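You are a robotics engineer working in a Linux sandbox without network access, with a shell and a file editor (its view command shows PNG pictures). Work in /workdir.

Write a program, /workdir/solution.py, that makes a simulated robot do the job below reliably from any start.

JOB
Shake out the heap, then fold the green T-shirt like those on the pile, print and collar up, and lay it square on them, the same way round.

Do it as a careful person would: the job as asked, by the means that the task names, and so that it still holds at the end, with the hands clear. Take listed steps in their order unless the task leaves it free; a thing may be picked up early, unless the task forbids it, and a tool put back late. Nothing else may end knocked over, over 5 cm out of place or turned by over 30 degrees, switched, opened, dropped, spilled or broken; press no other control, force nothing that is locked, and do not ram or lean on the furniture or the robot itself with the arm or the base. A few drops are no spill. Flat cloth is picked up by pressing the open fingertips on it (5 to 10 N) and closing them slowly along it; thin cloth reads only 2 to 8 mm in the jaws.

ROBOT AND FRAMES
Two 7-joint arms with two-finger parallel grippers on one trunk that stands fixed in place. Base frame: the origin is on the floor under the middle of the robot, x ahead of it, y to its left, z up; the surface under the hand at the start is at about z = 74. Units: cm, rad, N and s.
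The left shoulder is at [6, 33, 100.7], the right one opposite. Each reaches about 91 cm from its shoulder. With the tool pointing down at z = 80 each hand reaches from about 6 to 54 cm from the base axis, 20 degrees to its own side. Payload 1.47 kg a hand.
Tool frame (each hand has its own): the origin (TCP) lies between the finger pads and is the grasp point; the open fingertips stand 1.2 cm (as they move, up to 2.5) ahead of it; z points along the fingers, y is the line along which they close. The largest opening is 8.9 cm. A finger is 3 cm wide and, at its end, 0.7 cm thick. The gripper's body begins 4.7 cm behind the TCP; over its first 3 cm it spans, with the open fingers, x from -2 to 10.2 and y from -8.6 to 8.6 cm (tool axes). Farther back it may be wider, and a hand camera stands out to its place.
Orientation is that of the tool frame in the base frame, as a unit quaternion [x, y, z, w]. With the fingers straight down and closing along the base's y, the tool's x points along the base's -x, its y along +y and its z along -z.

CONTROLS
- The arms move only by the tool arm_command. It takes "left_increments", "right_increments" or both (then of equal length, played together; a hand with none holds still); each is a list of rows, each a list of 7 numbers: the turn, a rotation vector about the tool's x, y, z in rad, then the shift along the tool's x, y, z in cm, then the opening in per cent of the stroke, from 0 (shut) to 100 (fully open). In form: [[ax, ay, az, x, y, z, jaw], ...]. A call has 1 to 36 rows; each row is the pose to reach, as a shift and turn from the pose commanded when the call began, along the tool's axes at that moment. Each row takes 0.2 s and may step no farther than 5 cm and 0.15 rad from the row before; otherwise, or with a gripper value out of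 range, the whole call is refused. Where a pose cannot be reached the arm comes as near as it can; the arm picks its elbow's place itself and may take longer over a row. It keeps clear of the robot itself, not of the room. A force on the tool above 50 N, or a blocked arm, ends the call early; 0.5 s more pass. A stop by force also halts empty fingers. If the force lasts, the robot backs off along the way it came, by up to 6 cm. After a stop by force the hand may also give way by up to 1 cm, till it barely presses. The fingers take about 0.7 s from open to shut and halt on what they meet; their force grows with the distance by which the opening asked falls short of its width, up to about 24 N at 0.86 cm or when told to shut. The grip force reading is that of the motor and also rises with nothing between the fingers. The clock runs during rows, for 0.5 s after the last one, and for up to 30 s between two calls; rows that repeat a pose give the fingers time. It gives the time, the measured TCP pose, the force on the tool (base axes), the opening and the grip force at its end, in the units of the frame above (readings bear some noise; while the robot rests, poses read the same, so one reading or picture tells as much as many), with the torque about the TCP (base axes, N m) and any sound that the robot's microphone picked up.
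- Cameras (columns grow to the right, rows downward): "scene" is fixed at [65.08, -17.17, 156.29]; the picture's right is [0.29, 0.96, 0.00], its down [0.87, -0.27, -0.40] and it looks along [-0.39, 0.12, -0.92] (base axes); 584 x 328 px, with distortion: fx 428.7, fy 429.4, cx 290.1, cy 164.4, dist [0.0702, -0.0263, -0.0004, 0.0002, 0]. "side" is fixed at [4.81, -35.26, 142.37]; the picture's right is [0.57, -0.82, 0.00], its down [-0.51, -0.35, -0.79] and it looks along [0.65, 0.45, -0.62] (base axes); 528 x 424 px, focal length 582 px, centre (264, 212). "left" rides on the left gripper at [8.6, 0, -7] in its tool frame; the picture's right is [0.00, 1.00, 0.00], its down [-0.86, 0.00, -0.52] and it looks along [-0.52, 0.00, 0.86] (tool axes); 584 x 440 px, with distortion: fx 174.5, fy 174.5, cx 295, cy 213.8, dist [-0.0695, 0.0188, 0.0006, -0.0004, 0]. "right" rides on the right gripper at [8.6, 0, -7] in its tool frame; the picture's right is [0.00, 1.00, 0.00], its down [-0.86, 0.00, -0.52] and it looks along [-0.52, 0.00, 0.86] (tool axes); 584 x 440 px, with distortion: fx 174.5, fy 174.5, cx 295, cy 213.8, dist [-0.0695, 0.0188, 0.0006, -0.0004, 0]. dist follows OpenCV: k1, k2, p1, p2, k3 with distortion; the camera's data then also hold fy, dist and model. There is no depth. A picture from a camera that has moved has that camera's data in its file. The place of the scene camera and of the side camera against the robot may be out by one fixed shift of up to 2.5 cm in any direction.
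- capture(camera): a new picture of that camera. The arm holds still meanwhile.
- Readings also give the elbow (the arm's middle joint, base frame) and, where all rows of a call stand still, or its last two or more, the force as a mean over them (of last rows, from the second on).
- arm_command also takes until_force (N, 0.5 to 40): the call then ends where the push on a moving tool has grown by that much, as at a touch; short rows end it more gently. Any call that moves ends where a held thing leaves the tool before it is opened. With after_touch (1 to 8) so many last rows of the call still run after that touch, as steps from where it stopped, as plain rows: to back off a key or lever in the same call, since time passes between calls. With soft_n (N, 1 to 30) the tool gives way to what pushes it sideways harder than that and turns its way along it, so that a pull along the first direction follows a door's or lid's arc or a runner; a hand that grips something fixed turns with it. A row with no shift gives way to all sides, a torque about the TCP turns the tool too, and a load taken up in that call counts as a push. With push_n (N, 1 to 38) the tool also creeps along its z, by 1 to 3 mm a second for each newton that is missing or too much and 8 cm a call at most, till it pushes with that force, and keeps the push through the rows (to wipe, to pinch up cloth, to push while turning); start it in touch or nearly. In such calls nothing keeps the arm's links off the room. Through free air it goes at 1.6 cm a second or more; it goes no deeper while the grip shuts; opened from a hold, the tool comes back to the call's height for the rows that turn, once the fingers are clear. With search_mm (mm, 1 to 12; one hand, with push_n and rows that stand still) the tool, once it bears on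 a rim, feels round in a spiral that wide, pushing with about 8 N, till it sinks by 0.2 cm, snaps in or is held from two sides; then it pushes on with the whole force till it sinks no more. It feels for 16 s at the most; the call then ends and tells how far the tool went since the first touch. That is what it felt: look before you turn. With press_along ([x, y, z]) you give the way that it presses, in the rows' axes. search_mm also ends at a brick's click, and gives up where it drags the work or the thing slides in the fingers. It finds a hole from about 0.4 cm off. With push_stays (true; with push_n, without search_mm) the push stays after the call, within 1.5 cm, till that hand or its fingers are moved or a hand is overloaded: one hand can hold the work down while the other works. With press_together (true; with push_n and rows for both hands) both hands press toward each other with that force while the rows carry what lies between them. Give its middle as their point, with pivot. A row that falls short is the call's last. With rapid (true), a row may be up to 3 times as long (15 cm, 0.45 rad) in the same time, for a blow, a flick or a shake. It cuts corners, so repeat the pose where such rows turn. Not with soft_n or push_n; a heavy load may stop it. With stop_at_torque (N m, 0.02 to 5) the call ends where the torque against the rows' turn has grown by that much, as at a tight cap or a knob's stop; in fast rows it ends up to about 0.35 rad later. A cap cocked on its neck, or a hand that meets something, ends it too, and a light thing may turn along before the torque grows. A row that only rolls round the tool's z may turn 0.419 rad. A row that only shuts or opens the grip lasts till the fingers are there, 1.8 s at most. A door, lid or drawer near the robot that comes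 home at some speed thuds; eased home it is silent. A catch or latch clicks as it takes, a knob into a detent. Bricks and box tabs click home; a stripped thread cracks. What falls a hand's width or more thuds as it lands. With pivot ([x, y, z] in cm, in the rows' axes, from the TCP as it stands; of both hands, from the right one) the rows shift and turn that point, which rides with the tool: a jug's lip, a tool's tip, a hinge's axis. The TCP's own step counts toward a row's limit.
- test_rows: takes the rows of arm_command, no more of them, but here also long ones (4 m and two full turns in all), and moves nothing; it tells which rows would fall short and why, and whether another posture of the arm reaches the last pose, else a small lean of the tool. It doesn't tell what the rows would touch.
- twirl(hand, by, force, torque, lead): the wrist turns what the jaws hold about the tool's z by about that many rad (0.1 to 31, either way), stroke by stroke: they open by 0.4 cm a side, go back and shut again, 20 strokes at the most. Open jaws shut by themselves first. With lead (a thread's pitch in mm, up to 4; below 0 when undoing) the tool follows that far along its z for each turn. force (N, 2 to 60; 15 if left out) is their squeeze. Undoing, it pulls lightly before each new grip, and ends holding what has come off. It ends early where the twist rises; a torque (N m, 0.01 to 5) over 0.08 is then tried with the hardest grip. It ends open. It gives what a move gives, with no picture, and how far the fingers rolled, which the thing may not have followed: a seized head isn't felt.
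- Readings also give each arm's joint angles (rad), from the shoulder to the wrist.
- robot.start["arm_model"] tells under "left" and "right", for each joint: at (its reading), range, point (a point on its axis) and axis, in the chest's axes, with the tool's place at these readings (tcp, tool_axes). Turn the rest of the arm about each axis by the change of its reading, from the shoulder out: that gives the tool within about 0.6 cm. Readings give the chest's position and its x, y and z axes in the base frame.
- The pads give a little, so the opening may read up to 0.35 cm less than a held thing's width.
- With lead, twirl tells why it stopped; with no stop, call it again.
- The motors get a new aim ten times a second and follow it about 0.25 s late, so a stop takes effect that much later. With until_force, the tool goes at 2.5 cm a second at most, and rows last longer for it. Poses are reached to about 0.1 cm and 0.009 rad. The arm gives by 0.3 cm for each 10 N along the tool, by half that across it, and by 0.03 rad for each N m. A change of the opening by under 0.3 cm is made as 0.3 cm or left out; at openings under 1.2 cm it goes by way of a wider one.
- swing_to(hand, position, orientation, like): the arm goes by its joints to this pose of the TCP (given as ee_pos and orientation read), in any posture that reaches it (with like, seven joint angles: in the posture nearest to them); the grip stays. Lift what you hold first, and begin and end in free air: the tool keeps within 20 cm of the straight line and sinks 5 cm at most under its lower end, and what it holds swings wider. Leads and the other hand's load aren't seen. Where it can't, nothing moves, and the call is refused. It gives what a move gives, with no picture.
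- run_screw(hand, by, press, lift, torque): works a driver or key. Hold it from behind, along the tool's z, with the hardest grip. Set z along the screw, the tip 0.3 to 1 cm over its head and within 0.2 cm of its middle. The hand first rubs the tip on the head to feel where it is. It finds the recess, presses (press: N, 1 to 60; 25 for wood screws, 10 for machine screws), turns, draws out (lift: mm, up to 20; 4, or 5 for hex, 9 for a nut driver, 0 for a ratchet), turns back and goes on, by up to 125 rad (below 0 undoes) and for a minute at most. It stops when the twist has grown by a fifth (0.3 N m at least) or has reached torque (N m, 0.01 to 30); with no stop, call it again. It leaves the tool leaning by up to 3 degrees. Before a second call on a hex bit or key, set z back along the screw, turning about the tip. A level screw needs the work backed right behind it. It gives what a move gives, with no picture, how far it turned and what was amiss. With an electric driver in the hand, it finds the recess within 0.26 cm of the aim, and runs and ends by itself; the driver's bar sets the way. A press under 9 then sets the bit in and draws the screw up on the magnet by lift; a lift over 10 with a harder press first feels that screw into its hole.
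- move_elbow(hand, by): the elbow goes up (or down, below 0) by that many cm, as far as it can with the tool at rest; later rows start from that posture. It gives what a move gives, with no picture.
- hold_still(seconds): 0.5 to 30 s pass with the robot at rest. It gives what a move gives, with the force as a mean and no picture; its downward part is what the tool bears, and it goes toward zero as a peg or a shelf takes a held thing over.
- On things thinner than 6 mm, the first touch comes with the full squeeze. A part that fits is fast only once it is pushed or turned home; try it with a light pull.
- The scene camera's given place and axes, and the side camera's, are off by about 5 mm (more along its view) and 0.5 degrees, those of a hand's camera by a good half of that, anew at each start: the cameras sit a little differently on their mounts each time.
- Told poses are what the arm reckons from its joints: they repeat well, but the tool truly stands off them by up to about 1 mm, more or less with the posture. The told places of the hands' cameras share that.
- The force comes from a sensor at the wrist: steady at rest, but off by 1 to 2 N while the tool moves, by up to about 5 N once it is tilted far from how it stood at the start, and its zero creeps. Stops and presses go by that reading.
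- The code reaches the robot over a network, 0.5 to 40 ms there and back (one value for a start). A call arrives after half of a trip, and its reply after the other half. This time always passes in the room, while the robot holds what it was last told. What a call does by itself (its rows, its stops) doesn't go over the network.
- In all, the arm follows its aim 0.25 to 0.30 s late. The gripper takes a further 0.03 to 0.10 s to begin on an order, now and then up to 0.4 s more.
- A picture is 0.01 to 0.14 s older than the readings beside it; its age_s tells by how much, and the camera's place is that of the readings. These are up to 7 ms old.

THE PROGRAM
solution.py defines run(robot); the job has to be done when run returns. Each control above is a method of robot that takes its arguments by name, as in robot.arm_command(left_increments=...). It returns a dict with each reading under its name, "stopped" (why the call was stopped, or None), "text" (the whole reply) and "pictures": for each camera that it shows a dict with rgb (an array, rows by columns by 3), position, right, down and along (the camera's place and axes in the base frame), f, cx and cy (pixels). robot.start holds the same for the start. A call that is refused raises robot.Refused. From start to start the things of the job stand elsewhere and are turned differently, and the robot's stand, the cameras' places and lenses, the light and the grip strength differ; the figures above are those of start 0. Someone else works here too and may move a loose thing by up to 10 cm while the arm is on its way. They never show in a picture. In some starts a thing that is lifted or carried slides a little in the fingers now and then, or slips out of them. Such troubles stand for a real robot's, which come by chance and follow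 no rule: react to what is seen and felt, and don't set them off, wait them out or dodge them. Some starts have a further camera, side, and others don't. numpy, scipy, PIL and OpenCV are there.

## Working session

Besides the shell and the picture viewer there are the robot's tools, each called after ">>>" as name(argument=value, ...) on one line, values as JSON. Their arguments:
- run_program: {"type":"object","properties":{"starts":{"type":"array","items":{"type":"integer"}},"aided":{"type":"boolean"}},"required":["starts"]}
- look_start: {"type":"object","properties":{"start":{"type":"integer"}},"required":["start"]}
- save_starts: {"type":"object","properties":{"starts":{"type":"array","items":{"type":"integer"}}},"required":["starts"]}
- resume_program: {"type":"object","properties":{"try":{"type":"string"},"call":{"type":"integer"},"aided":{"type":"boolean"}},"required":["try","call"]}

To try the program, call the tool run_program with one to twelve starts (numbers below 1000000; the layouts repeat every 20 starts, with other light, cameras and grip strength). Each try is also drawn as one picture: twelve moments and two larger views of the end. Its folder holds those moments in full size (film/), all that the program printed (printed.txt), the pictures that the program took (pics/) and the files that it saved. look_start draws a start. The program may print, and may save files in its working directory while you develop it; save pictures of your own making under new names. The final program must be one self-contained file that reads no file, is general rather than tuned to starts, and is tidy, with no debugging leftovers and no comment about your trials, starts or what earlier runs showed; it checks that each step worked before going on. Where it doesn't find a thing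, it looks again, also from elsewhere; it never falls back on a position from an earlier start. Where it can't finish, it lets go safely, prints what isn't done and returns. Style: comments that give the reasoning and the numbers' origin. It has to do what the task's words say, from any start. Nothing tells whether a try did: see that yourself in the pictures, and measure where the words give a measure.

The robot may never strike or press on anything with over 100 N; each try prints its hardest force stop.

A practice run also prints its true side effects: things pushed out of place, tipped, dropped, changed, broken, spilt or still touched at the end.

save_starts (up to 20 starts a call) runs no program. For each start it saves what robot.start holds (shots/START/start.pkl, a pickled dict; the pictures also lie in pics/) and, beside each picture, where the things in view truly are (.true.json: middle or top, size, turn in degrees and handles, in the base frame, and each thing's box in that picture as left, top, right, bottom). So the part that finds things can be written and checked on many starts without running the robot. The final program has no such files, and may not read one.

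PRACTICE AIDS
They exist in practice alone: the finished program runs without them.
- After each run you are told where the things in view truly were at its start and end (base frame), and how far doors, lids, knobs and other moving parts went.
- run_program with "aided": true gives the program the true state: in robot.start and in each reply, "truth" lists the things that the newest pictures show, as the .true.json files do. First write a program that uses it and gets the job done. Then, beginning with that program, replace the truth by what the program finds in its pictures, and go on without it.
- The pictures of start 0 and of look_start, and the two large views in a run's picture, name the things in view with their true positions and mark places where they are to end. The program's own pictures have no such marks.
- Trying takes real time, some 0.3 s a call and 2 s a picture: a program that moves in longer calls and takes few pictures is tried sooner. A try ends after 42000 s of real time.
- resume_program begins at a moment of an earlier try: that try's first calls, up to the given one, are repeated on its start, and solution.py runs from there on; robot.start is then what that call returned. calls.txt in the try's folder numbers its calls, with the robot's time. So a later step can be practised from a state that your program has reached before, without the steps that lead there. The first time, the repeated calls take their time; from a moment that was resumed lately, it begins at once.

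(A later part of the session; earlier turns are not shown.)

```bash
cd /workdir; ls; ls dev dev/src dev/exp; wc -l dev/src/*; cat dev/src/a_head.py dev/src/b_arms.py
```

```text
dev
pics
runs
shots
solution.py
start0
view
dev:
arm.py
build.sh
cloth.py
ed.py
endv.py
exp
explib.py
geo.py
heaps
jit.py
kin.py
layouts.json
m1.py
m2.py
mock.py
mock0.py
montage.py
mosaic.py
orth.py
pick.py
render.py
scenery.py
sl.sh
sl2.sh
slog.sh
src
t1.py
t2.py
tile.py

dev/exp:
j1.py
k1.py
lib.py
log.py
r10.py
r11.py
run008.py

dev/src:
a_head.py
b_arms.py
c_sight.py
d_job.py
   61 dev/src/a_head.py
  214 dev/src/b_arms.py
  241 dev/src/c_sight.py
  396 dev/src/d_job.py
  912 total
"""Shake out a crumpled T-shirt, fold it like those on the pile and lay it on them.

Gravity does most of the work:
 1. One hand lifts the heap by a lobe that sticks out (a sleeve); the other takes the
    lowest tip, which is then the opposite corner of the hem.
 2. Laid down by this diagonal, the shirt shows its other sleeve. Laid down by both
    sleeves, it shows both corners of the hem.
 3. Held by these it is shaken out and drawn flat on the table, print up.
 4. Pinched across its middle and lifted, it hangs double; drawn down again, the hem
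    half goes under.
 5. Pinched along one side fold and lifted, it is laid on the pile in a zigzag, so
    that both sides and their sleeves go under as well.
Everything is found with the two hand cameras. Lengths are in cm, angles in degrees.
"""
import re

import cv2
import numpy as np
from scipy import ndimage
from scipy.optimize import minimize
from scipy.spatial.transform import Rotation

HANDS = ('left', 'right')
SIDE = {'left': 1, 'right': -1}
OTHER = {'left': 'right', 'right': 'left'}

TABLE = 74.0          # height of the top, from the task
PILE_TOP = 77.1       # two folded shirts
RIGHT_LIMIT = -46.5   # the tray of bottles stands beyond y = -51; a hand needs 4.5 beside it

# Measures of the shirt, from pictures of it lying flat and of those on the pile.
LENGTH = 64.0         # collar tips to hem
HALF_BODY = 23.5      # middle line to side seam
DIAGONAL = 73.6       # sleeve tip to the opposite corner of the hem
PACK_LENGTH = 36.0    # a folded shirt, collar tips to fold
PACK_WIDTH = 27.8
PILE_MIDDLE = 17.3    # collar tips to the middle of a shirt on the pile


class Trouble(Exception):
    """A step did not have the result that the next one needs."""


def way(angle):
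    """Level unit vector at this angle from the base's x."""
    return np.array([np.cos(np.radians(angle)), np.sin(np.radians(angle))])


def heading(vector):
    return float(np.degrees(np.arctan2(vector[1], vector[0])))


def unit(vector):
    return np.asarray(vector, float) / np.linalg.norm(vector)


def nearest(angle, reference, period=360):
    """The equivalent of angle that lies closest to reference."""
    return (angle - reference + period / 2) % period - period / 2 + reference


# ---------------------------------------------------------------- arms

FINGERS_DOWN = Rotation.from_quat([0, 1, 0, 0])


def at(place=(), z=None, yaw=None, lean=None, jaw=None):
    """A hand's aim: x, y, z, yaw, lean toward x and y, opening. What is left out stays.

    At yaw 0 the fingers close along y and the camera is on the robot's side.
    """
    aim = np.full(7, np.nan)
    aim[:len(place)] = place
    for index, value in ((2, z), (3, yaw), (slice(4, 6), lean), (6, jaw)):
        if value is not None:
            aim[index] = value
    return aim


def both(**aim):
    return {hand: at(**aim) for hand in HANDS}


def abreast(middle, facing, span, z, yaws=(90, -90), **leg):
    """Both hands side by side, span apart, across the direction facing."""
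    return dict({hand: at(np.add(middle, way(facing + 90) * SIDE[hand] * span / 2), z,
                          facing + yaw, (0, 0)) for hand, yaw in zip(HANDS, yaws)}, **leg)


def shoulder(hand):
    return np.array([6, 33 * SIDE[hand], 100.7])


def stretch(hand, place, fingers):
    """Distance from the shoulder to the wrist joint; the arm is straight at about 63.

    From the arm model: the joint lies 24.7 behind the TCP and 7.6 off the tool's axis.
    """
    wrist = place - shoulder(hand) - 24.7 * fingers
    along = np.sum(wrist * fingers, axis=-1)
    return np.hypot(along, np.linalg.norm(wrist - along[..., None] * fingers, axis=-1) - 7.6)


def tilt(lean):
    """The rotation that swings hanging fingers toward lean."""
    lean = np.radians(lean)
    return Rotation.from_rotvec(np.stack([lean[..., 1], -lean[..., 0], 0 * lean[..., 0]], -1))


def orientation(hand, aim):
    """The tool's rotation; it leans further from the shoulder where the reach needs that."""
    outward = unit((aim[:3] - shoulder(hand))[:2])
    tilts = tilt(aim[4:6] + np.arange(0, 125, 0.5)[:, None] * outward)
    need = stretch(hand, aim[:3], tilts.apply([0, 0, -1]))
    least = int(np.argmax(need <= max(62.5, need.min() + 0.7)))
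    return tilts[least] * Rotation.from_euler('z', aim[3], degrees=True) * FINGERS_DOWN


def pinch_aim(hand, place, yaw, level, opening):
    """The aim that sets both open fingertips on a surface of this level around place.

    For reach the hand leans only about the closing line, which keeps both tips level.
    """
    outward = way(yaw) * np.sign(way(yaw) @ (place - shoulder(hand)[:2]))
    leans = np.arange(46)[:, None] * outward
    need = stretch(hand, np.r_[place, level + 2.5], tilt(leans).apply([0, 0, -1]))
    lean = leans[int(np.argmax(need <= max(62, need.min())))]
    aim = at(place, level + 2.5, yaw, lean, opening)
    across, _, fingers = orientation(hand, aim).as_matrix().T
    # The tips swing on an arc: their distance from the TCP was felt on the table.
    tips = fingers * np.interp(opening, [0, 3, 5, 7, 8.9], [2.47, 2.54, 2.35, 1.9, 1.24])
    # A leaning finger, 3 wide, touches with its lower corner.
    corner = -across * np.clip(6 * across[2], -1, 1) * 1.5
    aim[:2] -= (tips + corner / 2)[:2]
    aim[2] = level - tips[2] + 1.5 * abs(across[2])
    return aim


class Arms:
    """Moves the hands to absolute aims, by way of the robot's relative rows."""

    def __init__(self, robot):
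        self.robot = robot
        self.last = robot.start
        self.aim = {hand: np.zeros(7) for hand in HANDS}
        for hand in HANDS:
            shut = self.last[hand + '_grip_force'] > 8
            self.aim[hand][6] = 0 if shut else self.width(hand)
            self.settle(hand)

    def pose(self, hand):
        return (np.array(self.last[hand + '_ee_pos'], float),
                Rotation.from_quat(self.last[hand + '_orientation']))

    def place(self, hand):
        return self.aim[hand][:3].copy()

    def width(self, hand):
        return self.last[hand + '_grip_width']

    def holds(self, hand):
        """Cloth reads 0.2 to 0.8 in the shut jaws, nothing 0, and a shirt of the pile over 2."""
        return self.aim[hand][6] == 0 and 0.08 < self.width(hand) < 1.6

    def check_hold(self, *hands):
        for hand in hands:
            if not self.holds(hand):
                raise Trouble(f'the {hand} hand has lost the shirt')

    def settle(self, hand):
        """Take the measured pose as the aim."""
        place, rotation = self.pose(hand)
        fingers = rotation.apply([0, 0, 1])
        lean = way(heading(fingers)) * np.degrees(np.arccos(min(1, -fingers[2])))
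        yaw = (tilt(lean).inv() * rotation * FINGERS_DOWN.inv()).as_rotvec(degrees=True)[2]
        self.aim[hand][:6] = [*place, nearest(yaw, self.aim[hand][3]), *lean]

    def track(self, legs, step, turn):
        """Cut the legs into rows of {hand: (aim, rotation)}, at most step and turn (rad) apart."""
        hands = [hand for hand in HANDS if any(hand in leg for leg in legs)]
        now, rows = {hand: self.aim[hand] for hand in hands}, []
        for leg in legs:
            goal = {hand: leg.get(hand, at()) for hand in hands}
            goal = {hand: np.where(np.isnan(aim), now[hand], aim) for hand, aim in goal.items()}
            for count in range(leg.get('rows', 1), 200):
                part = np.arange(count + 1)[:, None] / count
                if leg.get('ease'):
                    part = 0.3 * part + 0.7 * part ** 2 * (3 - 2 * part)
                aims = {hand: now[hand] + part * (goal[hand] - now[hand]) for hand in hands}
                steps = np.vstack([np.diff(each, axis=0) for each in aims.values()])
                if (np.linalg.norm(steps[:, :3], axis=1).max() > leg.get('step', step) + 1e-6
                        or np.abs(steps[:, 3]).max() > np.degrees(turn)):
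                    continue
                turns = {hand: [orientation(hand, aim) for aim in aims[hand]] for hand in hands}
                if all((a.inv() * b).magnitude() <= turn
                       for each in turns.values() for a, b in zip(each, each[1:])):
                    break
            rows += [{hand: (aims[hand][i], turns[hand][i]) for hand in hands}
                     for i in range(1, count + 1)]
            now = goal
        return rows

    def move(self, *legs, step=10, push=None):
        """Go through the legs: dicts of an aim for each hand, and rows, step or ease."""
        options = {'push_n': push} if push else {'rapid': True}
        track = self.track(legs, step, 0.14 if push else 0.37)
        while track:
            # Calls stay short, so that a slip is noticed before the shirt is carried far.
            part = track[:int(np.ceil(len(track) / np.ceil(len(track) / 16)))]
            rows = {}
            for hand in part[0]:
                place, rotation = self.pose(hand)
                rows[hand + '_increments'] = [
                    [*(rotation.inv() * turn).as_rotvec().tolist(),
                     *rotation.inv().apply(aim[:3] - place).tolist(),
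                     float(np.clip(aim[6] / 8.9 * 100, 0, 100))]
                    for aim, turn in (row[hand] for row in part)]
            self.last = self.robot.arm_command(**rows, **options)
            short = re.search(r'out of reach.*?row (\d+)', self.last['text'])
            done = min(int(short.group(1)), len(part)) if short else len(part)
            miss = 0
            for hand, (aim, _) in part[done - 1].items():
                self.aim[hand] = aim.copy()
                miss = max(miss, np.linalg.norm(self.pose(hand)[0] - aim[:3]))
                if push:
                    self.aim[hand][:3] = self.pose(hand)[0]
            if self.last['stopped'] or (short and miss > 2.5):
                for hand, (aim, _) in part[0].items():
                    self.aim[hand][3] = (self.aim[hand][3] + aim[3]) / 2
                    self.settle(hand)
                raise Trouble(self.last['stopped'] or 'a hand fell short of its aim')
            track = track[done:]

    def jaws(self, hands, opening, rows, wait=0, push=None):
        """Open or shut at an even pace, after wait rows at rest.

        Rows that change only the opening each wait for the fingers; a wiggle of
        0.7 degrees makes them plain rows of 0.2 s.
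        """
        legs = [{hand: at() for hand in hands}] * wait
        for i in range(1, rows + 1):
            legs.append({hand: at(yaw=self.aim[hand][3] + 0.7 * (i % 2),
                                  jaw=np.interp(i, [0, rows], [self.aim[hand][6], opening]))
                         for hand in hands})
        if opening > 0:
            self.move(*legs)
            return
        self.move(*legs, push=push)
        if any(self.width(hand) > 1 for hand in hands):     # the gripper was slow to begin
            self.move(dict({hand: at() for hand in hands}, rows=2))

    def release(self, hands, away=(0, 0), opening=3.5):
        """Open a little, so that the fingers do not spread the cloth, and draw them out."""
        def leg(shift, up, **more):
            return dict({hand: at(self.place(hand) + [*shift, up], jaw=opening)
                         for hand in hands}, **more)
        self.move(leg((0, 0), 0.3, rows=2), leg(away, 3, rows=2), leg(away, 12))

    def untwist(self, hand):
        """Bring a twisted arm back to elbow up and wrist straight, which has most range."""
        joints = self.last[hand + '_joint angles']
        if abs(joints[2]) < 0.6 and abs(joints[4]) < 1.2:
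            return
        aim = self.aim[hand]
        bearing = heading(aim[:2] - shoulder(hand)[:2])
        like = [np.radians(-SIDE[hand] * bearing), -0.2, 0, 1.7, 0, 1.6,
                np.radians(SIDE[hand] * (aim[3] - bearing) - 180)]
        try:
            self.last = self.robot.swing_to(
                hand=hand, position=aim[:3].tolist(), like=[float(q) for q in like],
                orientation=orientation(hand, aim).as_quat().tolist())
        except self.robot.Refused:
            pass    # the arm still works as it is, with less range
```

```bash
cd /workdir; cat dev/src/c_sight.py
```

```text
# ---------------------------------------------------------------- sight

CELLS = 4                             # per cm, in a plan of the table
CORNER = np.array([20.0, -56.0])      # a plan covers the top from here to (96, 50)
GRID = np.stack(np.meshgrid(np.arange(76 * CELLS), np.arange(106 * CELLS), indexing='ij'),
                -1) / CELLS + CORNER


def sample(layer, places):
    """Values of a plan's layer at these places on the table."""
    cells = np.moveaxis((np.asarray(places) - CORNER) * CELLS, -1, 0)
    return ndimage.map_coordinates(layer, cells, output=float, order=1)


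def largest(mask):
    labels, count = ndimage.label(mask)
    return labels == 1 + np.argmax(np.bincount(labels.ravel())[1:]) if count else mask


def shrink(mask, by):
    return ndimage.distance_transform_edt(mask) > by * CELLS


class Frame:
    """Where a shirt lies: the point between its collar tips, and the way its collar faces."""

    def __init__(self, x, y, facing):
        self.origin, self.facing = np.array([x, y]), facing

    def point(self, down, left):
        """The place so far toward the hem, and so far to the left when facing like the collar."""
        return (self.origin - np.multiply.outer(down, way(self.facing))
                + np.multiply.outer(left, way(self.facing + 90)))

    def measure(self, places):
        """The inverse of point."""
        offset = np.asarray(places) - self.origin
        return -offset @ way(self.facing), offset @ way(self.facing + 90)


class Picture:
    """A hand camera's picture, its geometry, and which of its pixels are green cloth."""

    def __init__(self, data, cast=None):
        self.eye = np.array(data['position'], float)
        self.axes = np.array([data['right'], data['down'], data['along']], float)
        self.focal = np.array([data['f'], data.get('fy', data['f'])])
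        self.centre = np.array([data['cx'], data['cy']])
        self.dist = np.array(data.get('dist', [0] * 5), float)
        # The offset of 4 keeps the grain of dark pixels out of the colour ratios.
        rgb = cv2.GaussianBlur(data['rgb'].astype(np.float32), (0, 0), 0.7) + 4
        self.red = rgb[..., 0]
        ratios = np.log(rgb[..., 1:2] / rgb[..., ::2])
        # The hand's own fingers and body fill a wedge at the picture's foot.
        rows, columns = np.indices(self.red.shape)
        self.clear = rows < 226 + 0.75 * np.maximum(np.abs(columns - self.centre[0]) - 115, 0)
        if cast is None:      # the grey table shows this camera's colour cast
            table = self.flatten(np.dstack([ratios, self.clear]), TABLE)[20:280, 40:380]
            table = table[table[..., 2] > 0.99, :2]
            cast = np.median(table[table[:, 0] < np.percentile(table[:, 0], 10) + 0.15], axis=0)
        self.cast = cast
        # Against the table, the cloth's log(green/red) is up by 0.3 to 0.4 and its
        # log(green/blue) by 0.15; half of the first is the edge.
        over_red, over_blue = np.moveaxis(ratios - cast, -1, 0)
        self.green = (over_red > 0.16) & (over_blue > 0.03)

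    def pixels(self, points):
        """Where these points show; those far outside the lens's field go off the picture."""
        x, y, depth = np.moveaxis((points - self.eye) @ self.axes.T, -1, 0)
        x, y = x / np.maximum(depth, 0.1), y / np.maximum(depth, 0.1)
        k1, k2, p1, p2, k3 = self.dist
        r2 = np.minimum(x * x + y * y, 1e3)
        gain = 1 + r2 * (k1 + r2 * (k2 + r2 * k3))
        seen = np.stack([x * gain + 2 * p1 * x * y + p2 * (r2 + 2 * x * x),
                         y * gain + 2 * p2 * x * y + p1 * (r2 + 2 * y * y)], -1)
        return np.where(r2[..., None] < 6.5, seen * self.focal + self.centre, -1e3)

    def rays(self, pixels):
        level = ((pixels - self.centre) / self.focal).reshape(-1, 1, 2)
        level = cv2.undistortPoints(level, np.eye(3), self.dist).reshape(-1, 2)
        rays = np.c_[level, np.ones(len(level))] @ self.axes
        return rays / np.linalg.norm(rays, axis=1, keepdims=True)

    def flatten(self, image, level):
        """The image laid onto the plane at this level, as a plan."""
        pixels = self.pixels(np.dstack([GRID, np.full(GRID.shape[:2], level)]))
        return cv2.remap(image.astype(np.float32), pixels.astype(np.float32), None,
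                         cv2.INTER_LINEAR)

    def shows_pile(self, pile, places):
        """Whether the lines of sight to these points pass through the pile.

        The box is 1.5 wider than a folded shirt all round and 2 more at the collar,
        as the lower shirt lies a little off.
        """
        hit = np.zeros(places.shape[:-1], bool)
        drop = np.minimum(places[..., 2:] - self.eye[2], -1e-6)
        for level in np.linspace(TABLE, PILE_TOP + 0.4, 5):
            down, left = pile.measure(
                self.eye[:2] + (places[..., :2] - self.eye[:2]) * (level - self.eye[2]) / drop)
            hit |= (down > -3.5) & (down < PACK_LENGTH + 1) & (np.abs(left) < PACK_WIDTH / 2 + 1.5)
        return hit

    def lowest_ray(self, pile):
        """The line of sight to the lowest tip of the hanging shirt, seen from its side."""
        rows, columns = np.nonzero(ndimage.binary_opening(self.green))
        if len(rows) < 300:
            raise Trouble('the hanging shirt is not in view')
        rays = self.rays(np.c_[columns, rows])
        free = ~self.shows_pile(pile, self.eye + rays)
        mask = np.zeros_like(self.green)
        mask[rows[free], columns[free]] = True
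        rays = rays[largest(mask)[rows, columns]]
        if len(rays) < 300:
            raise Trouble('the hanging shirt is not in view')
        return unit(rays[rays[:, 2] < rays[:, 2].min() + 0.012].mean(axis=0))


def print_pattern():
    """Points (down, left) around the print, and how much ink they carry, less the mean.

    Measured on the pile: a hop cone above one bold and one faint line of text.
    """
    down, left = np.meshgrid(np.arange(12.5, 33.5, 0.25), np.arange(-10, 10.1, 0.25), indexing='ij')
    cone = np.interp(down, [15.2, 16.7, 16.9, 20, 23, 26.1], [2.2, 2.3, 3.5, 3.6, 2, 0.3], -1, -1)
    ink = (np.abs(left) < cone) + (np.abs(left) < 7.8) * (
        1.0 * (np.abs(down - 28.7) < 1.5) + 0.5 * (np.abs(down - 31.75) < 0.95))
    ink = ndimage.gaussian_filter(ink, 1.6)[::2, ::2].ravel()
    return down[::2, ::2].ravel(), left[::2, ::2].ravel(), unit(ink - ink.mean())


PRINT = print_pattern()
PRINT_MIDDLE = 24.5       # collar tips to the centre of the ink


class Plan:
    """The table from above, put together from pictures: where cloth lies, and ink.

    With pile, what the pile hides counts as unseen. A tall heap looks larger than it
    is from any one side, so with tall only what all pictures show as cloth counts.
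    """

    def __init__(self, pictures, level, pile=None, tall=False):
        points = np.dstack([GRID, np.full(GRID.shape[:2], level)])
        greens, inks, weights = [], [], []
        for picture in pictures:
            green, red, clear = np.moveaxis(picture.flatten(
                np.dstack([picture.green, picture.red, picture.clear]), level), -1, 0)
            seen = clear > 0.99
            if pile is not None:
                seen &= ~picture.shows_pile(pile, points)
            cloth = seen & (green > 0.5)
            # Ink is three to four times as red as the cloth; lit creases reach 1.6.
            shade = np.median(red[cloth]) if cloth.any() else 255
            greens.append(green)
            inks.append(np.clip((red / shade - 1.5) / 1.7, 0, 1))
            weights.append(seen / np.sum((points - picture.eye) ** 2, axis=-1) ** 2)
        greens, weights = np.array(greens), np.array(weights)
        self.seen = weights.sum(axis=0) > 0
        share = weights / (weights.sum(axis=0) + 1e-30)
        green = np.where(share > 0, greens, 1).min(axis=0) if tall else (share * greens).sum(axis=0)
        self.cloth = ndimage.binary_fill_holes(ndimage.binary_opening(self.seen & (green > 0.5)))
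        self.pale = (share * inks).sum(axis=0)
        self.ink = self.pale * shrink(self.cloth, 0.6)
        self.shirt = largest(self.cloth)
        self.anywhere = ((share > 0) & (greens > 0.5)).any(axis=0)

    def shows_print(self):
        """Whether any ink shows; gaps as wide as the text count as shirt, even if half hidden."""
        return self.pale[shrink(~shrink(~self.shirt, 4), 5)].sum() > 12 * CELLS ** 2

    def find_print(self, near=None):
        """The frame of the shirt whose print shows best, or None; near limits the search."""
        density = ndimage.gaussian_filter(self.ink, 5 * CELLS)
        if near is not None:
            density *= np.linalg.norm(GRID - near.point(PRINT_MIDDLE, 0), axis=-1) < 13
        middle = GRID.reshape(-1, 2)[np.argmax(density)]

        def frame(fit):
            return Frame(*(fit[:2] + way(fit[2]) * PRINT_MIDDLE), fit[2])

        def misfit(fit):
            ink = sample(self.ink, frame(fit).point(*PRINT[:2]))
            return -(ink @ PRINT[2]) / (np.linalg.norm(ink - ink.mean()) + 1e-6)

        turns = np.arange(-180, 180, 8) if near is None else near.facing + np.arange(-32, 33, 8)
        guess = min((np.r_[middle + way(turn) * shift, turn] for turn in turns
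                     for shift in (-1.5, 0, 1.5)), key=misfit)
        best = minimize(misfit, guess, method='Nelder-Mead', options={
            'initial_simplex': guess + np.vstack([np.zeros(3), np.diag([1, 1, 5])]), 'xatol': 0.02})
        self.match = -best.fun
        return frame(best.x) if self.match > 0.75 else None    # a flat print gives over 0.9

    def farthest(self, direction, among=True):
        """The shirt's outermost point in this direction."""
        places = GRID[self.shirt & among]
        if len(places) == 0:
            raise Trouble('the shirt is not where it was laid')
        reach = places @ unit(direction)
        return places[reach > reach.max() - 0.4].mean(axis=0)

    def edge(self, start, direction, limit):
        """How far the shirt goes on from start, or None where its end is not seen."""
        steps = np.arange(0, limit, 0.1)
        places = start + steps[:, None] * direction
        end = int(np.argmax(sample(self.shirt, places) < 0.5))
        beyond = places[end] + 0.5 * direction
        return steps[end] if end and sample(self.seen, [beyond])[0] > 0.99 else None

    def lobes(self):
        """Tips that stick out of the shirt's bulk, with their inward direction, best first."""
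        if self.shirt.sum() < 100 * CELLS ** 2:
            raise Trouble('the shirt is not in view')
        # What is tall shows larger, so this centre lies under the bulk.
        moments = cv2.moments(cv2.convexHull(GRID[largest(self.anywhere)].astype(np.float32)))
        centre = np.array([moments['m10'], moments['m01']]) / moments['m00']
        places, found = GRID[self.shirt], []
        reach = np.linalg.norm(places - centre, axis=1)
        while len(found) < 8 and reach.max() > 0:
            tip = places[np.argmax(reach)]
            near = np.linalg.norm(places - tip, axis=1) < 8
            tip = places[near & (reach > reach.max() - 0.4)].mean(axis=0)
            found.append((tip, unit(places[near].mean(axis=0) - tip + 1e-6)))
            reach[near] = 0
        return found

    def shift_in(self, closer, place, radius):
        """How far the outline around place lies off in a closer plan; None if it has changed."""
        near = closer.seen & self.seen & (np.linalg.norm(GRID - place, axis=-1) < radius)
        places, now = GRID[near][::3], closer.cloth[near][::3]
        if len(places) < 100:
            return np.zeros(2)
        shifts = np.mgrid[-2.5:2.6:0.25, -2.5:2.6:0.25].reshape(2, -1).T
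        known = sample(self.seen, places - shifts[:, None])
        wrong = np.abs(sample(self.cloth, places - shifts[:, None]) - now) * known
        wrong = wrong.sum(axis=1) / known.sum(axis=1)
        # Along a straight edge any shift fits, so the smaller one is preferred.
        best = np.argmin(wrong + 0.004 * np.sum(shifts ** 2, axis=1))
        return shifts[best] if wrong[best] < 0.12 else None
```

```bash
cd /workdir; cat dev/src/d_job.py
```

```text
# ---------------------------------------------------------------- the job

class Job:
    def __init__(self, robot):
        self.robot = robot
        self.arms = Arms(robot)
        self.casts = {}
        self.pile = None

    # ------------------------------------------------------------ looking

    def picture(self, hand):
        picture = Picture(self.robot.capture(camera=hand)['pictures'][hand], self.casts.get(hand))
        self.casts[hand] = picture.cast
        return picture

    def look(self, hands=HANDS, x=38, y=-12):
        """Pictures from 50 above the table, the hands 40 apart around (x, y).

        The yaws keep the last joints off their stops and overlap the two views.
        """
        self.arms.move({hand: at((x, y + 20 * SIDE[hand]), 120, {'left': 10, 'right': -35}[hand],
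                                 (8, 0), 8.9) for hand in hands}, step=12)
        for hand in hands:
            self.arms.untwist(hand)
        return [self.picture(hand) for hand in hands]

    def survey(self, hands=HANDS, x=38, level=TABLE + 0.4):
        """A plan of the shirt; the pile is found anew, as it may have been moved."""
        pictures = self.look(hands, x)
        if 'left' in hands:
            self.pile = Plan(pictures[:1], PILE_TOP).find_print(self.pile) or self.pile
        return Plan(pictures, level, self.pile)

    def find_pile(self):
        for x, y in ((38, -12), (52, 0), (46, -22)):
            pictures = self.look(x=x, y=y)
            self.pile = Plan(pictures, PILE_TOP).find_print()
            if self.pile:
                return
        raise Trouble('the pile was not found')

    def middle_line(self):
        """The y on which to lay the shirt: its body beside the pile, its sleeve off the tray."""
        edge = self.pile.point([0, PACK_LENGTH], -PACK_WIDTH / 2)[:, 1].min()
        return float(np.clip(edge - HALF_BODY - 6, -18, -12))

    # ------------------------------------------------------------ taking hold

    def pinch(self, plan, targets, level=TABLE + 0.2, hover=9, radius=10, opening=5, by_print=False):
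        """Pinch up the cloth at {hand: (place, yaw)}. Returns the places, None if it failed.

        From above each place a closer picture corrects it, or shows that the shirt has moved.
        """
        arms = self.arms

        def above(height):
            return {hand: pinch_aim(hand, place, yaw, level, opening) + np.eye(7)[2] * height
                    for hand, (place, yaw) in targets.items()}

        arms.move(above(hover), step=12)
        for hand, (place, yaw) in list(targets.items()):
            shift = plan.shift_in(Plan([self.picture(hand)], level + 0.2, self.pile), place, radius)
            if shift is None or by_print and np.linalg.norm(shift) > 1.8:
                return None
            place = place if by_print else place + shift
            targets[hand] = (np.array([place[0], max(place[1], RIGHT_LIMIT)]), yaw)
        arms.move(dict(above(2), rows=2), above(0.6))
        arms.jaws(list(targets), 0, rows=4, wait=3, push=7)    # the task asks for 5 to 10 N
        if all(arms.holds(hand) for hand in targets):
            return {hand: place for hand, (place, _) in targets.items()}
        arms.release(list(targets))
        return None

    def pinch_tip(self, plan, hand, tip, inward, **how):
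        """One finger beyond a tip and one on the cloth, so that the very tip is held."""
        yaw = nearest(heading(inward) - 90, 105 * SIDE[hand], 180)
        return self.pinch(plan, {hand: (tip + 2.1 * inward, yaw)}, **how)

    def take_lobe(self):
        """Pinch the part that sticks out of the heap furthest; returns the hand that has it."""
        for attempt in range(5):
            pictures = self.look()
            rough = Plan(pictures, TABLE + 1, self.pile, tall=True)
            if rough.shirt.any():       # from both its sides, its height does not widen it
                x, y = GRID[rough.shirt].mean(axis=0)
                pictures = self.look(x=np.clip(x + 9, 38, 68), y=np.clip(y, -20, 4))
            plan = Plan(pictures, TABLE + 1, self.pile, tall=True)
            choices = [(hand, *lobe) for lobe in plan.lobes() for hand in HANDS
                       if np.linalg.norm(lobe[0] - shoulder(hand)[:2]) < 76
                       and lobe[0][0] > 25 and lobe[0][1] > RIGHT_LIMIT - 2]
            if not choices:
                raise Trouble('no part of the shirt is within reach')
            hand, tip, inward = choices[attempt // 3 % len(choices)]
            # The other hand makes room.
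            self.arms.move({OTHER[hand]: at((38, -12 - 24 * SIDE[hand]), 120)}, step=12)
            if self.pinch_tip(plan, hand, tip, inward, level=TABLE + 0.8, hover=15, radius=6):
                return hand
        raise Trouble('the heap could not be pinched')

    def take_lowest(self, holder):
        """Hang the shirt from holder and take its lowest tip. Returns the span between them.

        The other hand comes from the side, nearly level, with its camera below it: the
        tip then shows against the room, and the fingers close across the cloth.
        """
        arms, taker, side = self.arms, OTHER[holder], SIDE[holder]
        top = np.array([50, -4 + 10 * side, 165])      # 91 above the table: the arm's full reach
        bearing = 100 * side
        ahead = np.r_[way(bearing) * np.sin(np.radians(75)), -np.cos(np.radians(75))]
        aside = np.r_[way(bearing - 90 * side), 0]

        def facing(tip, back, out=0.0):
            return at(tip - back * ahead + out * aside, None, bearing - 360 * side,
                      way(bearing) * 75, 8.9)

        tip = np.r_[top[:2], 84]
        if arms.place(holder)[2] < 100:
            arms.move({holder: at(z=104), taker: at(yaw=-110 * side)})
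        arms.move({holder: at(top, None, 90 * side, (0, 0)), taker: facing(tip, 27, 7), 'ease': True},
                  {holder: at(), 'rows': 3}, step=12)
        for _ in range(3):
            arms.check_hold(holder)
            # A first line of sight, cut with the upright plane under the holding hand.
            picture = self.picture(taker)
            eye, ray = picture.eye, picture.lowest_ray(self.pile)
            tip = eye + ray * ((top - eye)[:2] @ way(bearing)) / (ray[:2] @ way(bearing))
            for back, out in ((15, -5), (9, 3)):       # closer ones, each cut with the one before
                tip[2] = max(tip[2], 80.5)
                arms.move({taker: facing(tip + [0, 0, 1.6], back, out), 'rows': 3})
                picture = self.picture(taker)
                old_eye, old_ray = eye, ray
                eye, ray = picture.eye, picture.lowest_ray(self.pile)
                depth = np.linalg.lstsq(np.c_[ray, -old_ray], old_eye - eye, rcond=None)[0][0]
                expected = (tip - eye) @ ray
                tip = eye + ray * np.clip(depth, expected - 0.5 * back, expected + 0.5 * back)
            span = np.linalg.norm(tip - top)
            # 1.6 above the tip it fills the 3 wide fingers; the camera must clear the table.
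            arms.move({taker: facing(np.r_[tip[:2], max(tip[2] + 1.6, 84)], -0.3), 'rows': 3})
            arms.jaws([taker], 0, rows=4)
            if arms.holds(taker):
                return span
            arms.move({taker: at(jaw=8.9), 'rows': 2}, {taker: facing(tip + [0, 0, 2], 25, 7), 'rows': 6})
        raise Trouble('the lowest tip of the shirt could not be taken')

    # ------------------------------------------------------------ spreading

    def lay_diagonal(self, holder):
        """Lay the shirt down by its diagonal; returns the hand that stays on, and both ends.

        The lowest point is always an end of a diagonal, so if the first hold was not at a
        corner, the second is, and the hands change roles.
        """
        arms = self.arms
        for attempt in range(4):
            span, taker, side = self.take_lowest(holder), OTHER[holder], SIDE[holder]
            yaws = (90, -270) if holder == 'left' else (270, -90)
            # Its own weight stretches the hanging shirt by 3; it is laid without that.
            middle = np.array([40, -10.0])
            arms.move({holder: at((46, -4 + 26 * side), 146),
                       taker: at((46, -4 - 10 * side), 104, lean=way(100 * side) * 55)},
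                      abreast(middle, 10, span - 3, 122, yaws), dict(both(), rows=2))
            arms.check_hold(*HANDS)
            if span > DIAGONAL - 6 or attempt == 3:
                break
            arms.move({holder: at(jaw=8.9), 'rows': 3})
            holder = taker
        # Drawn 10 degrees to the left, the trailing part stays off the pile.
        end = abreast(middle + 35 * way(10), 10, span - 3, 80, yaws)
        end['left'][2] = 83     # this one ends over the pile
        arms.move(abreast(middle + 8 * way(10), 10, span - 3, 113, yaws), end, step=7)
        arms.check_hold(*HANDS)
        ends = {hand: arms.place(hand)[:2] for hand in HANDS}
        arms.release([taker], opening=4)
        return holder, ends

    def take_sleeves(self, holder, tries=4):
        """From one hand's hold, get a sleeve tip into each hand, the print facing ahead.

        Laid by its diagonal the shirt trails a sleeve. 20 behind that line its outline is
        15 in from the end with the hem corner, but only 5 from the end with the sleeve.
        """
        arms = self.arms
        for _ in range(tries):
            holder, ends = self.lay_diagonal(holder)
            leftward = unit(ends['left'] - ends['right'])
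            backward = way(heading(leftward) + 90)
            along, behind = (GRID - ends['right']) @ leftward, (GRID - ends['right']) @ backward
            for _ in range(4):
                plan = self.survey([hand for hand in HANDS if not arms.holds(hand)])
                band = plan.shirt & (np.abs(behind - 20) < 2)
                sleeve_end = 'right' if (along[band] < 11).any() else 'left'
                outward = unit(backward - SIDE[sleeve_end] * leftward)
                if np.count_nonzero(plan.shirt & (behind > 26)) < 80 * CELLS ** 2:
                    return self.take_sleeves(holder if arms.holds(holder) else self.take_lobe(), tries - 1)
                tip = plan.farthest(outward, behind > 24)
                # Each hand must get its own side's sleeve; if the back is up, they are swapped.
                taker = OTHER[sleeve_end] if plan.shows_print() else sleeve_end
                if arms.holds(holder) and not holder == sleeve_end != taker:
                    arms.release([holder], opening=4)
                elif self.pinch_tip(plan, taker, tip, -outward):
                    break
            else:
                raise Trouble('the trailing sleeve could not be pinched')
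            if arms.holds(OTHER[taker]):
                return
            holder = taker
        raise Trouble('the sleeves were not found')

    def lay_by_sleeves(self):
        """With the tips 56 apart (they span 71) the body hangs straight and lands hem first."""
        arms, y = self.arms, max(self.middle_line(), -16)
        arms.move(both(z=91), abreast((46, y), 0, 56, 132), abreast((SLEEVE_X, y), 0, 56, 138, ease=True, rows=5),
                  dict(both(), rows=2))
        arms.check_hold(*HANDS)
        arms.move(*[abreast((x, y), 0, 56, z) for x, z in ((SLEEVE_X + 2, 130), (44, 121), (80, 80))], step=7)
        arms.check_hold(*HANDS)
        arms.release(HANDS)

    def take_hem(self):
        """Pinch both corners of the hem, which lies toward the robot; returns their distance."""
        for _ in range(3):
            plan = self.survey()
            near = GRID[..., 0] < plan.farthest((-1, 0))[0] + 20
            left, right = (plan.farthest((-1, SIDE[hand]), near) for hand in HANDS)
            width, facing = np.linalg.norm(left - right), heading(left - right) - 90
            hem = np.linspace(left, right, 12)[1:-1]
            if not (36 < width < 53 and sample(plan.shirt, hem + 4 * way(facing)).mean() > 0.85
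                    and sample(plan.shirt, hem - 4 * way(facing)).mean() < 0.15):
                raise Trouble('the hem does not lie open')
            places = self.pinch(plan, {
                hand: (corner + HEM_INSET * (way(facing) - SIDE[hand] * way(facing + 90)),
                       facing + 90 * SIDE[hand]) for hand, corner in zip(HANDS, (left, right))})
            if places:
                return np.linalg.norm(places['left'] - places['right'])
        raise Trouble('the corners of the hem could not be pinched')

    def shake_and_spread(self, span):
        """Shake the shirt out by its hem and draw it flat, collar toward the robot.

        The top is hardly deeper than the shirt is long, so the collar is first let down
        at the near edge (x = 23) and then drawn on by a few cm, which keeps it taut.
        """
        arms, y = self.arms, self.middle_line()
        span = max(span + 1, 42.5)

        def hold(x, z, **leg):
            return abreast((x, y), 0, span, z, **leg)

        arms.move(hold(48, 104), hold(44, 144, ease=True), step=12)
        arms.check_hold(*HANDS)
        arms.move(*[hold(44, z, step=13) for z in (154, 154, 142, 142) * 2],
                  hold(SPREAD_X, 146, ease=True, rows=6), hold(SPREAD_X, 146, rows=2))
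        arms.check_hold(*HANDS)
        arms.move(hold(SPREAD_X + 3, 136), hold(83, 81), hold(86, 78), step=SPREAD_STEP)
        arms.check_hold(*HANDS)
        arms.release(HANDS)

    # ------------------------------------------------------------ folding

    def take_middle(self):
        """Pinch both sides of the flat shirt at its cross fold; returns their distance."""
        for _ in range(3):
            plan = self.survey()
            shirt = plan.find_print()
            if shirt is None:
                raise Trouble('the spread shirt does not show its print')
            targets, middle = {}, shirt.point(PACK_LENGTH, 0)
            facing = nearest(shirt.facing + 180, 0)
            for hand in HANDS:
                outward = way(facing + 90) * SIDE[hand]
                side = plan.edge(middle, outward, 30) or HALF_BODY
                if side < 18 or abs(facing) > 30:
                    raise Trouble('the shirt does not lie flat')
                place = middle + outward * (min(side, 26) - 2.2)
                # The fingers, 3 wide, must stay off the pile.
                place -= outward * max(0, self.pile.measure(place)[1] + PACK_WIDTH / 2 + 3.5)
                targets[hand] = (place, facing + 90 * SIDE[hand])
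            places = self.pinch(plan, targets, by_print=True)
            if places:
                return np.linalg.norm(places['left'] - places['right'])
        raise Trouble('the sides of the shirt could not be pinched')

    def fold_hem_under(self, span):
        """Lift the shirt till both halves hang free, and draw it down away from the robot."""
        arms, y = self.arms, self.middle_line()
        span += TUCK_TAUT     # taut, or the fold would sag
        start = (arms.place('left') + arms.place('right'))[:2] / 2

        def hold(x, z, **leg):
            return abreast((x, y), 0, span, z, **leg)

        arms.move(hold(start[0] - 6, 98), hold(start[0] - 14, TUCK_HIGH),
                  hold(TUCK_X, TUCK_HIGH, ease=True), hold(TUCK_X, TUCK_HIGH, rows=2), step=8)
        arms.check_hold(*HANDS)
        arms.move(*[hold(*point) for point in TUCK_PATH], step=6)
        arms.check_hold(*HANDS)
        arms.release(HANDS, away=(1, 0), opening=3)

    def side_targets(self, shirt, downs):
        targets = {hand: (shirt.point(downs[hand], -PACK_WIDTH / 2),
                          nearest(shirt.facing, 180) + SIDE_YAW[hand]) for hand in HANDS}
        # The hands turn while they are still apart.
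        self.arms.move({hand: at(place + [0, 4 if hand == 'left' else -20], 102, yaw, (0, 0))
                        for hand, (place, yaw) in targets.items()})
        return targets

    def take_side(self):
        """Pinch the halved shirt on its side fold, the one toward the pile.

        Returns the packet's length and how far below the collar each hand holds it.
        """
        for attempt in range(3):
            plan = self.survey(level=TABLE + 0.8)
            shirt = plan.find_print()
            if shirt is None or abs(nearest(shirt.facing, 180) - 180) > 30:
                raise Trouble('the halved shirt does not show its print')
            ends = [plan.edge(shirt.point(20, left), -way(shirt.facing), 25)
                    for left in (-PACK_WIDTH / 2, 0, PACK_WIDTH / 2)]
            if None in ends or max(abs(20 + end - PACK_LENGTH) for end in ends) > 3.5:
                raise Trouble('the cross fold is out of place')
            fold = 20 + ends[0]
            # The left hand must catch the end of the hem, which lies hidden below.
            downs = {'left': fold - HEM_GRIP, 'right': fold - 2}
            if self.pinch(plan, self.side_targets(shirt, downs), level=TABLE + 0.5, opening=SIDE_OPENING, by_print=True):
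                return 20 + np.mean(ends), downs, shirt
        raise Trouble('the side fold could not be pinched')

    def lay_on_pile(self, length, downs, shirt):
        """Hang the shirt from its side fold, turn it like the pile and lay it in a zigzag.

        The far side hangs lowest. It is laid first, going left; at the pile's left edge
        the hands turn back, which makes that fold, and draw the front over it. The near
        side, hanging behind the front, is drawn under it on the way to the right edge.
        """
        arms, pile = self.arms, self.pile
        span = downs['right'] - downs['left'] + SIDE_TAUT
        grip = (downs['left'] + downs['right']) / 2
        edge = pile.point(PILE_MIDDLE + grip - length / 2, -PACK_WIDTH / 2)
        leftward = way(pile.facing + 90)

        def carry(middle, facing, z, **leg):
            aims = {hand: at(middle + way(facing) * SIDE[hand] * span / 2, z,
                             facing + SIDE_YAW[hand], (0, 0)) for hand in HANDS}
            # The left wrist meets its stop 25 degrees short of the arm's own direction.
            aims['left'][3] = max(aims['left'][3], heading(aims['left'][:3] - shoulder('left')) + 25)
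            return dict(aims, **leg)

        def over(across, height, leans, **leg):
            """Fingertips so far left of the pile's right edge and above its top."""
            aims = carry(edge + across * leftward, pile.facing, PILE_TOP + height, **leg)
            for hand, lean in zip(HANDS, leans):
                aims[hand][:3] += 2.5 * np.r_[-leftward * way(lean)[1], way(lean)[0]]
                aims[hand][4:6] = leftward * lean
            return aims

        facing = nearest(shirt.facing, 180)
        start, goal = shirt.point(grip, 4 - PACK_WIDTH / 2), edge - 10 * leftward
        arms.move(carry(start, facing, 90), carry(start, facing, 126), step=9)
        arms.check_hold(*HANDS)
        arms.move(*[carry(start + (goal - start) * part, facing + (pile.facing - facing) * part,
                          126 + 6 * min(1, 3 * part)) for part in np.linspace(0.1, 1, 10)],
                  over(ZIG[0][0] - 6, 52, (0, 35), ease=True), over(ZIG[0][0] - 6, 52, (0, 35), rows=3), step=9)
        arms.check_hold(*HANDS)
        # The right arm gets to the pile's left edge only with its fingers pointing there.
        arms.move(over(*ZIG[0], (0, 45)), over(*ZIG[1], (0, 60)), step=5)
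        arms.check_hold(*HANDS)
        arms.move(over(*ZIG[2], (0, 60)), over(*ZIG[3], (ROLL / 2, ROLL)), over(*ZIG[4], (ROLL, ROLL)), step=4)
        arms.check_hold(*HANDS)
        arms.release(HANDS, away=-leftward * ROLL / 15, opening=2.5)
        arms.move({'right': at((36, -20), 105)})

    def spread(self, holder):
        self.take_sleeves(holder)
        self.lay_by_sleeves()
        self.shake_and_spread(self.take_hem())

    def fold(self):
        self.fold_hem_under(self.take_middle())
        self.lay_on_pile(*self.take_side())


HEM_INSET, SPREAD_X, TUCK_TAUT, TUCK_HIGH, TUCK_X = 1.7, 22, 1.0, 116, 22
HEM_GRIP, SIDE_OPENING, SIDE_TAUT, ROLL = 26, 6, 0, 15
SPREAD_STEP, SLEEVE_X = 6, 26
SIDE_YAW = {'left': 12, 'right': -188}
TUCK_PATH = [(24, 110), (42, 102), (62, 83), (67, 77.5)]
ZIG = [(7.5, 48), (30, 26), (27, 19), (3, 4.5), (1.5, 2)]


def run(robot):
    job = Job(robot)
    job.find_pile()
    job.spread(job.take_lobe())
    job.fold()
    job.look()
```

```bash
cd /workdir; cat dev/exp/log.py dev/exp/r11.py; cat dev/build.sh dev/ed.py
```

```text
# ---- development wrapper
import time, traceback
LANES = {3772:0,4377:1,3796:2,3780:3,3839:4,3756:5,3692:6,3748:7,4297:8,4559:9,3777:10,3693:11,4502:13,4540:14,4570:15,3741:16,4198:17,3721:18,3776:19}
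def say(*a):
    with open('log.txt', 'a') as f: print(*a, file=f)
def short(v):
    if isinstance(v, Frame): return 'F(%.1f %.1f %.1f)' % (*v.origin, v.facing)
    if isinstance(v, (Plan, Picture)): return type(v).__name__
    if isinstance(v, dict): return '{' + ' '.join('%s:%s' % (k, short(x)) for k, x in v.items()) + '}'
    if isinstance(v, (list, tuple, np.ndarray)): return '[' + ' '.join(short(x) for x in v) + ']'
    if isinstance(v, (float, np.floating)): return '%.2f' % v if abs(v) < 1.5 else '%.1f' % v
    return str(v)
def traced(cls, *names):
    for name in names:
        if not hasattr(cls, name): continue
        def wrap(f, name=name):
            def g(self, *a, **k):
                if cls is Job: say('>', name, short(a), short(k) if k else '')
                r = f(self, *a, **k)
                if r is not None or cls is not Job: say('<', name, short(r), ('match %.2f' % self.match) if name == 'find_print' else '')
                return r
            return g
        setattr(cls, name, wrap(getattr(cls, name)))
traced(Job, *[n for n in vars(Job) if n[0] != '_' and n not in ('picture', 'look', 'survey', 'middle_line', 'pinch_tip', 'side_targets')])
traced(Plan, 'find_print', 'shift_in', 'shows_print', 'edge', 'farthest')
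class Spy:
    def __init__(s, r):
        s.r, s.start, s.Refused, s.n, s.t, s.film = r, r.start, r.Refused, 0, r.start.get('t', 0), True
        s.cams = [c for c in ('scene', 'side') if c in r.start['pictures']] or ['scene']
    def truth(s, res):
        out = ''
        for t in res.get('truth') or []:
            if t['name'] == 'green t-shirt': out += ' T' + short([t.get('own_corners'), t.get('neck'), t.get('lies_open'), t.get('top_z')])
        return out
    def capture(s, camera):
        res = s.r.capture(camera=camera); s.n += 1
        if camera in HANDS: say('  %d cap %s' % (s.n, camera))
        return res
    def swing_to(s, **k):
        res = s.r.swing_to(**k); s.n += 1; s.t = res['t']; say('  %d swing' % s.n, k['hand'], short(res[k['hand'] + '_joint angles'])); return res
    def arm_command(s, **k):
        t0 = time.time(); res = s.r.arm_command(**k); s.n += 1
        hands = [h for h in HANDS if h + '_increments' in k]; n = len(k[hands[0] + '_increments'])
        say('  %d go %d%s t%.1f dt%.1f real%.0f' % (s.n, n, ' push' if 'push_n' in k else '', res['t'], res['t'] - s.t, time.time() - t0),
            *['%s%s F%s w%.2f%s' % (h[0], short(res[h + '_ee_pos']), short([int(round(f)) for f in res[h + '_ft_force']]), res[h + '_grip_width'],
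              ' q' + short(res[h + '_joint angles']) if abs(res[h + '_joint angles'][2]) > .9 or max(abs(q) for q in res[h + '_joint angles'][4::2]) > 2.9 else '') for h in hands])
        s.t = res['t']
        for line in res['text'].split('\n'):
            if res['stopped'] and 'stop' in line or any(w in line for w in ('reach', 'sound', 'heard', 'left the tool', 'slip')): say('     !!', line[:300])
        if s.film and any(res[h + '_grip_width'] < 4.5 for h in HANDS):
            for c in s.cams: got = s.capture(c)
            if s.truth(got): say('    ', s.truth(got))
        return res
def lane(robot, table):
    n = LANES.get(int(round(robot.start['left_ee_pos'][0] * 100)))
    say('lane', n, table.get(n)); globals().update(table.get(n, {}))
    return n
def guarded(robot, body):
    spy = Spy(robot); job = Job(spy); t0 = time.time()
    try:
        body(job); print('end ok')
    except Exception as e:
        say(traceback.format_exc()); print('FAILED', repr(e)[:200])
        try:
            job.arms.release(HANDS); job.look()
        except Exception: say(traceback.format_exc())
    for c in spy.cams: say(spy.truth(spy.capture(c)))
    print('sim %.0f real %.0f' % (spy.t, time.time() - t0))
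def inspect(job, first=True):
    A, pile = job.arms, job.pile
    if first: job.look()
    ahead = np.r_[way(pile.facing + 90) * np.sin(np.radians(75)), -np.cos(np.radians(75))]
    A.move({'left': at(pile.point(PILE_MIDDLE, 0) + [8, 3], 112, 25, (0, 0)), 'right': at((45, -30), 105, -170)})
    A.move({'right': at(pile.point(PILE_MIDDLE, -32), 87, pile.facing + 90 - 360, way(pile.facing + 90) * 75)})
    say('INSPECT'); job.picture('right'); plan = Plan([job.picture('left')], PILE_TOP + 2); f = plan.find_print(pile)
    if f: say('RESULT', short(pile.measure(f.point(PILE_MIDDLE, 0))), short(f.facing - pile.facing))
    say(job.robot.truth(job.robot.capture('scene')))
    A.move({'right': at((45, -30), 105, -170, (0, 0))})
def pat(job, places, jaw=7, depth=2.2):
    A, pile = job.arms, job.pile
    for down, left in places:
        aim = pinch_aim('left', pile.point(down, left), pile.facing + 90, PILE_TOP + depth, jaw)
        A.move({'left': aim + np.eye(7)[2] * 8}, {'left': aim, 'step': 3}, {'left': at(), 'rows': 2})
        A.move({'left': aim + np.eye(7)[2] * 8}); say(job.robot.truth(job.robot.capture('scene')))
def run(robot):
    n = lane(robot, {1: {}, 3: dict(ZIG=[(7.5, 48), (32, 25), (28, 19), (3, 4.5), (1.5, 2)]), 4: dict(ROLL=0, SIDE_TAUT=-0.5),
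                     7: dict(SIDE_OPENING=7, HEM_GRIP=25), 16: dict(ZIG=[(6, 48), (34, 27), (30, 21), (3, 4.5), (1.5, 2)], TUCK_X=20), 19: dict(ZIG=[(9, 48), (30, 28), (25, 20), (3, 4.5), (1, 2)], SIDE_TAUT=0.4)})
    def body(job):
        job.find_pile(); job.spread(job.take_lobe()); job.fold(); inspect(job)
        pat(job, [(30, 10), (22, 10)], depth=1.5 if n % 2 else 0.8); inspect(job, False)
    guarded(robot, body)
cd /workdir/dev/src; cat a_head.py b_arms.py c_sight.py d_job.py "$@"
def sub(p,*pairs):
    p='/workdir/dev/'+p; s=open(p).read()
    for a,b in pairs:
        assert s.count(a)==1,(p,a,s.count(a)); s=s.replace(a,b)
    open(p,'w').write(s)
def cut(p,a,b,new):
    p='/workdir/dev/'+p; s=open(p).read(); i=s.index(a); j=s.index(b,i) if b else len(s); open(p,'w').write(s[:i]+new+s[j:])
```

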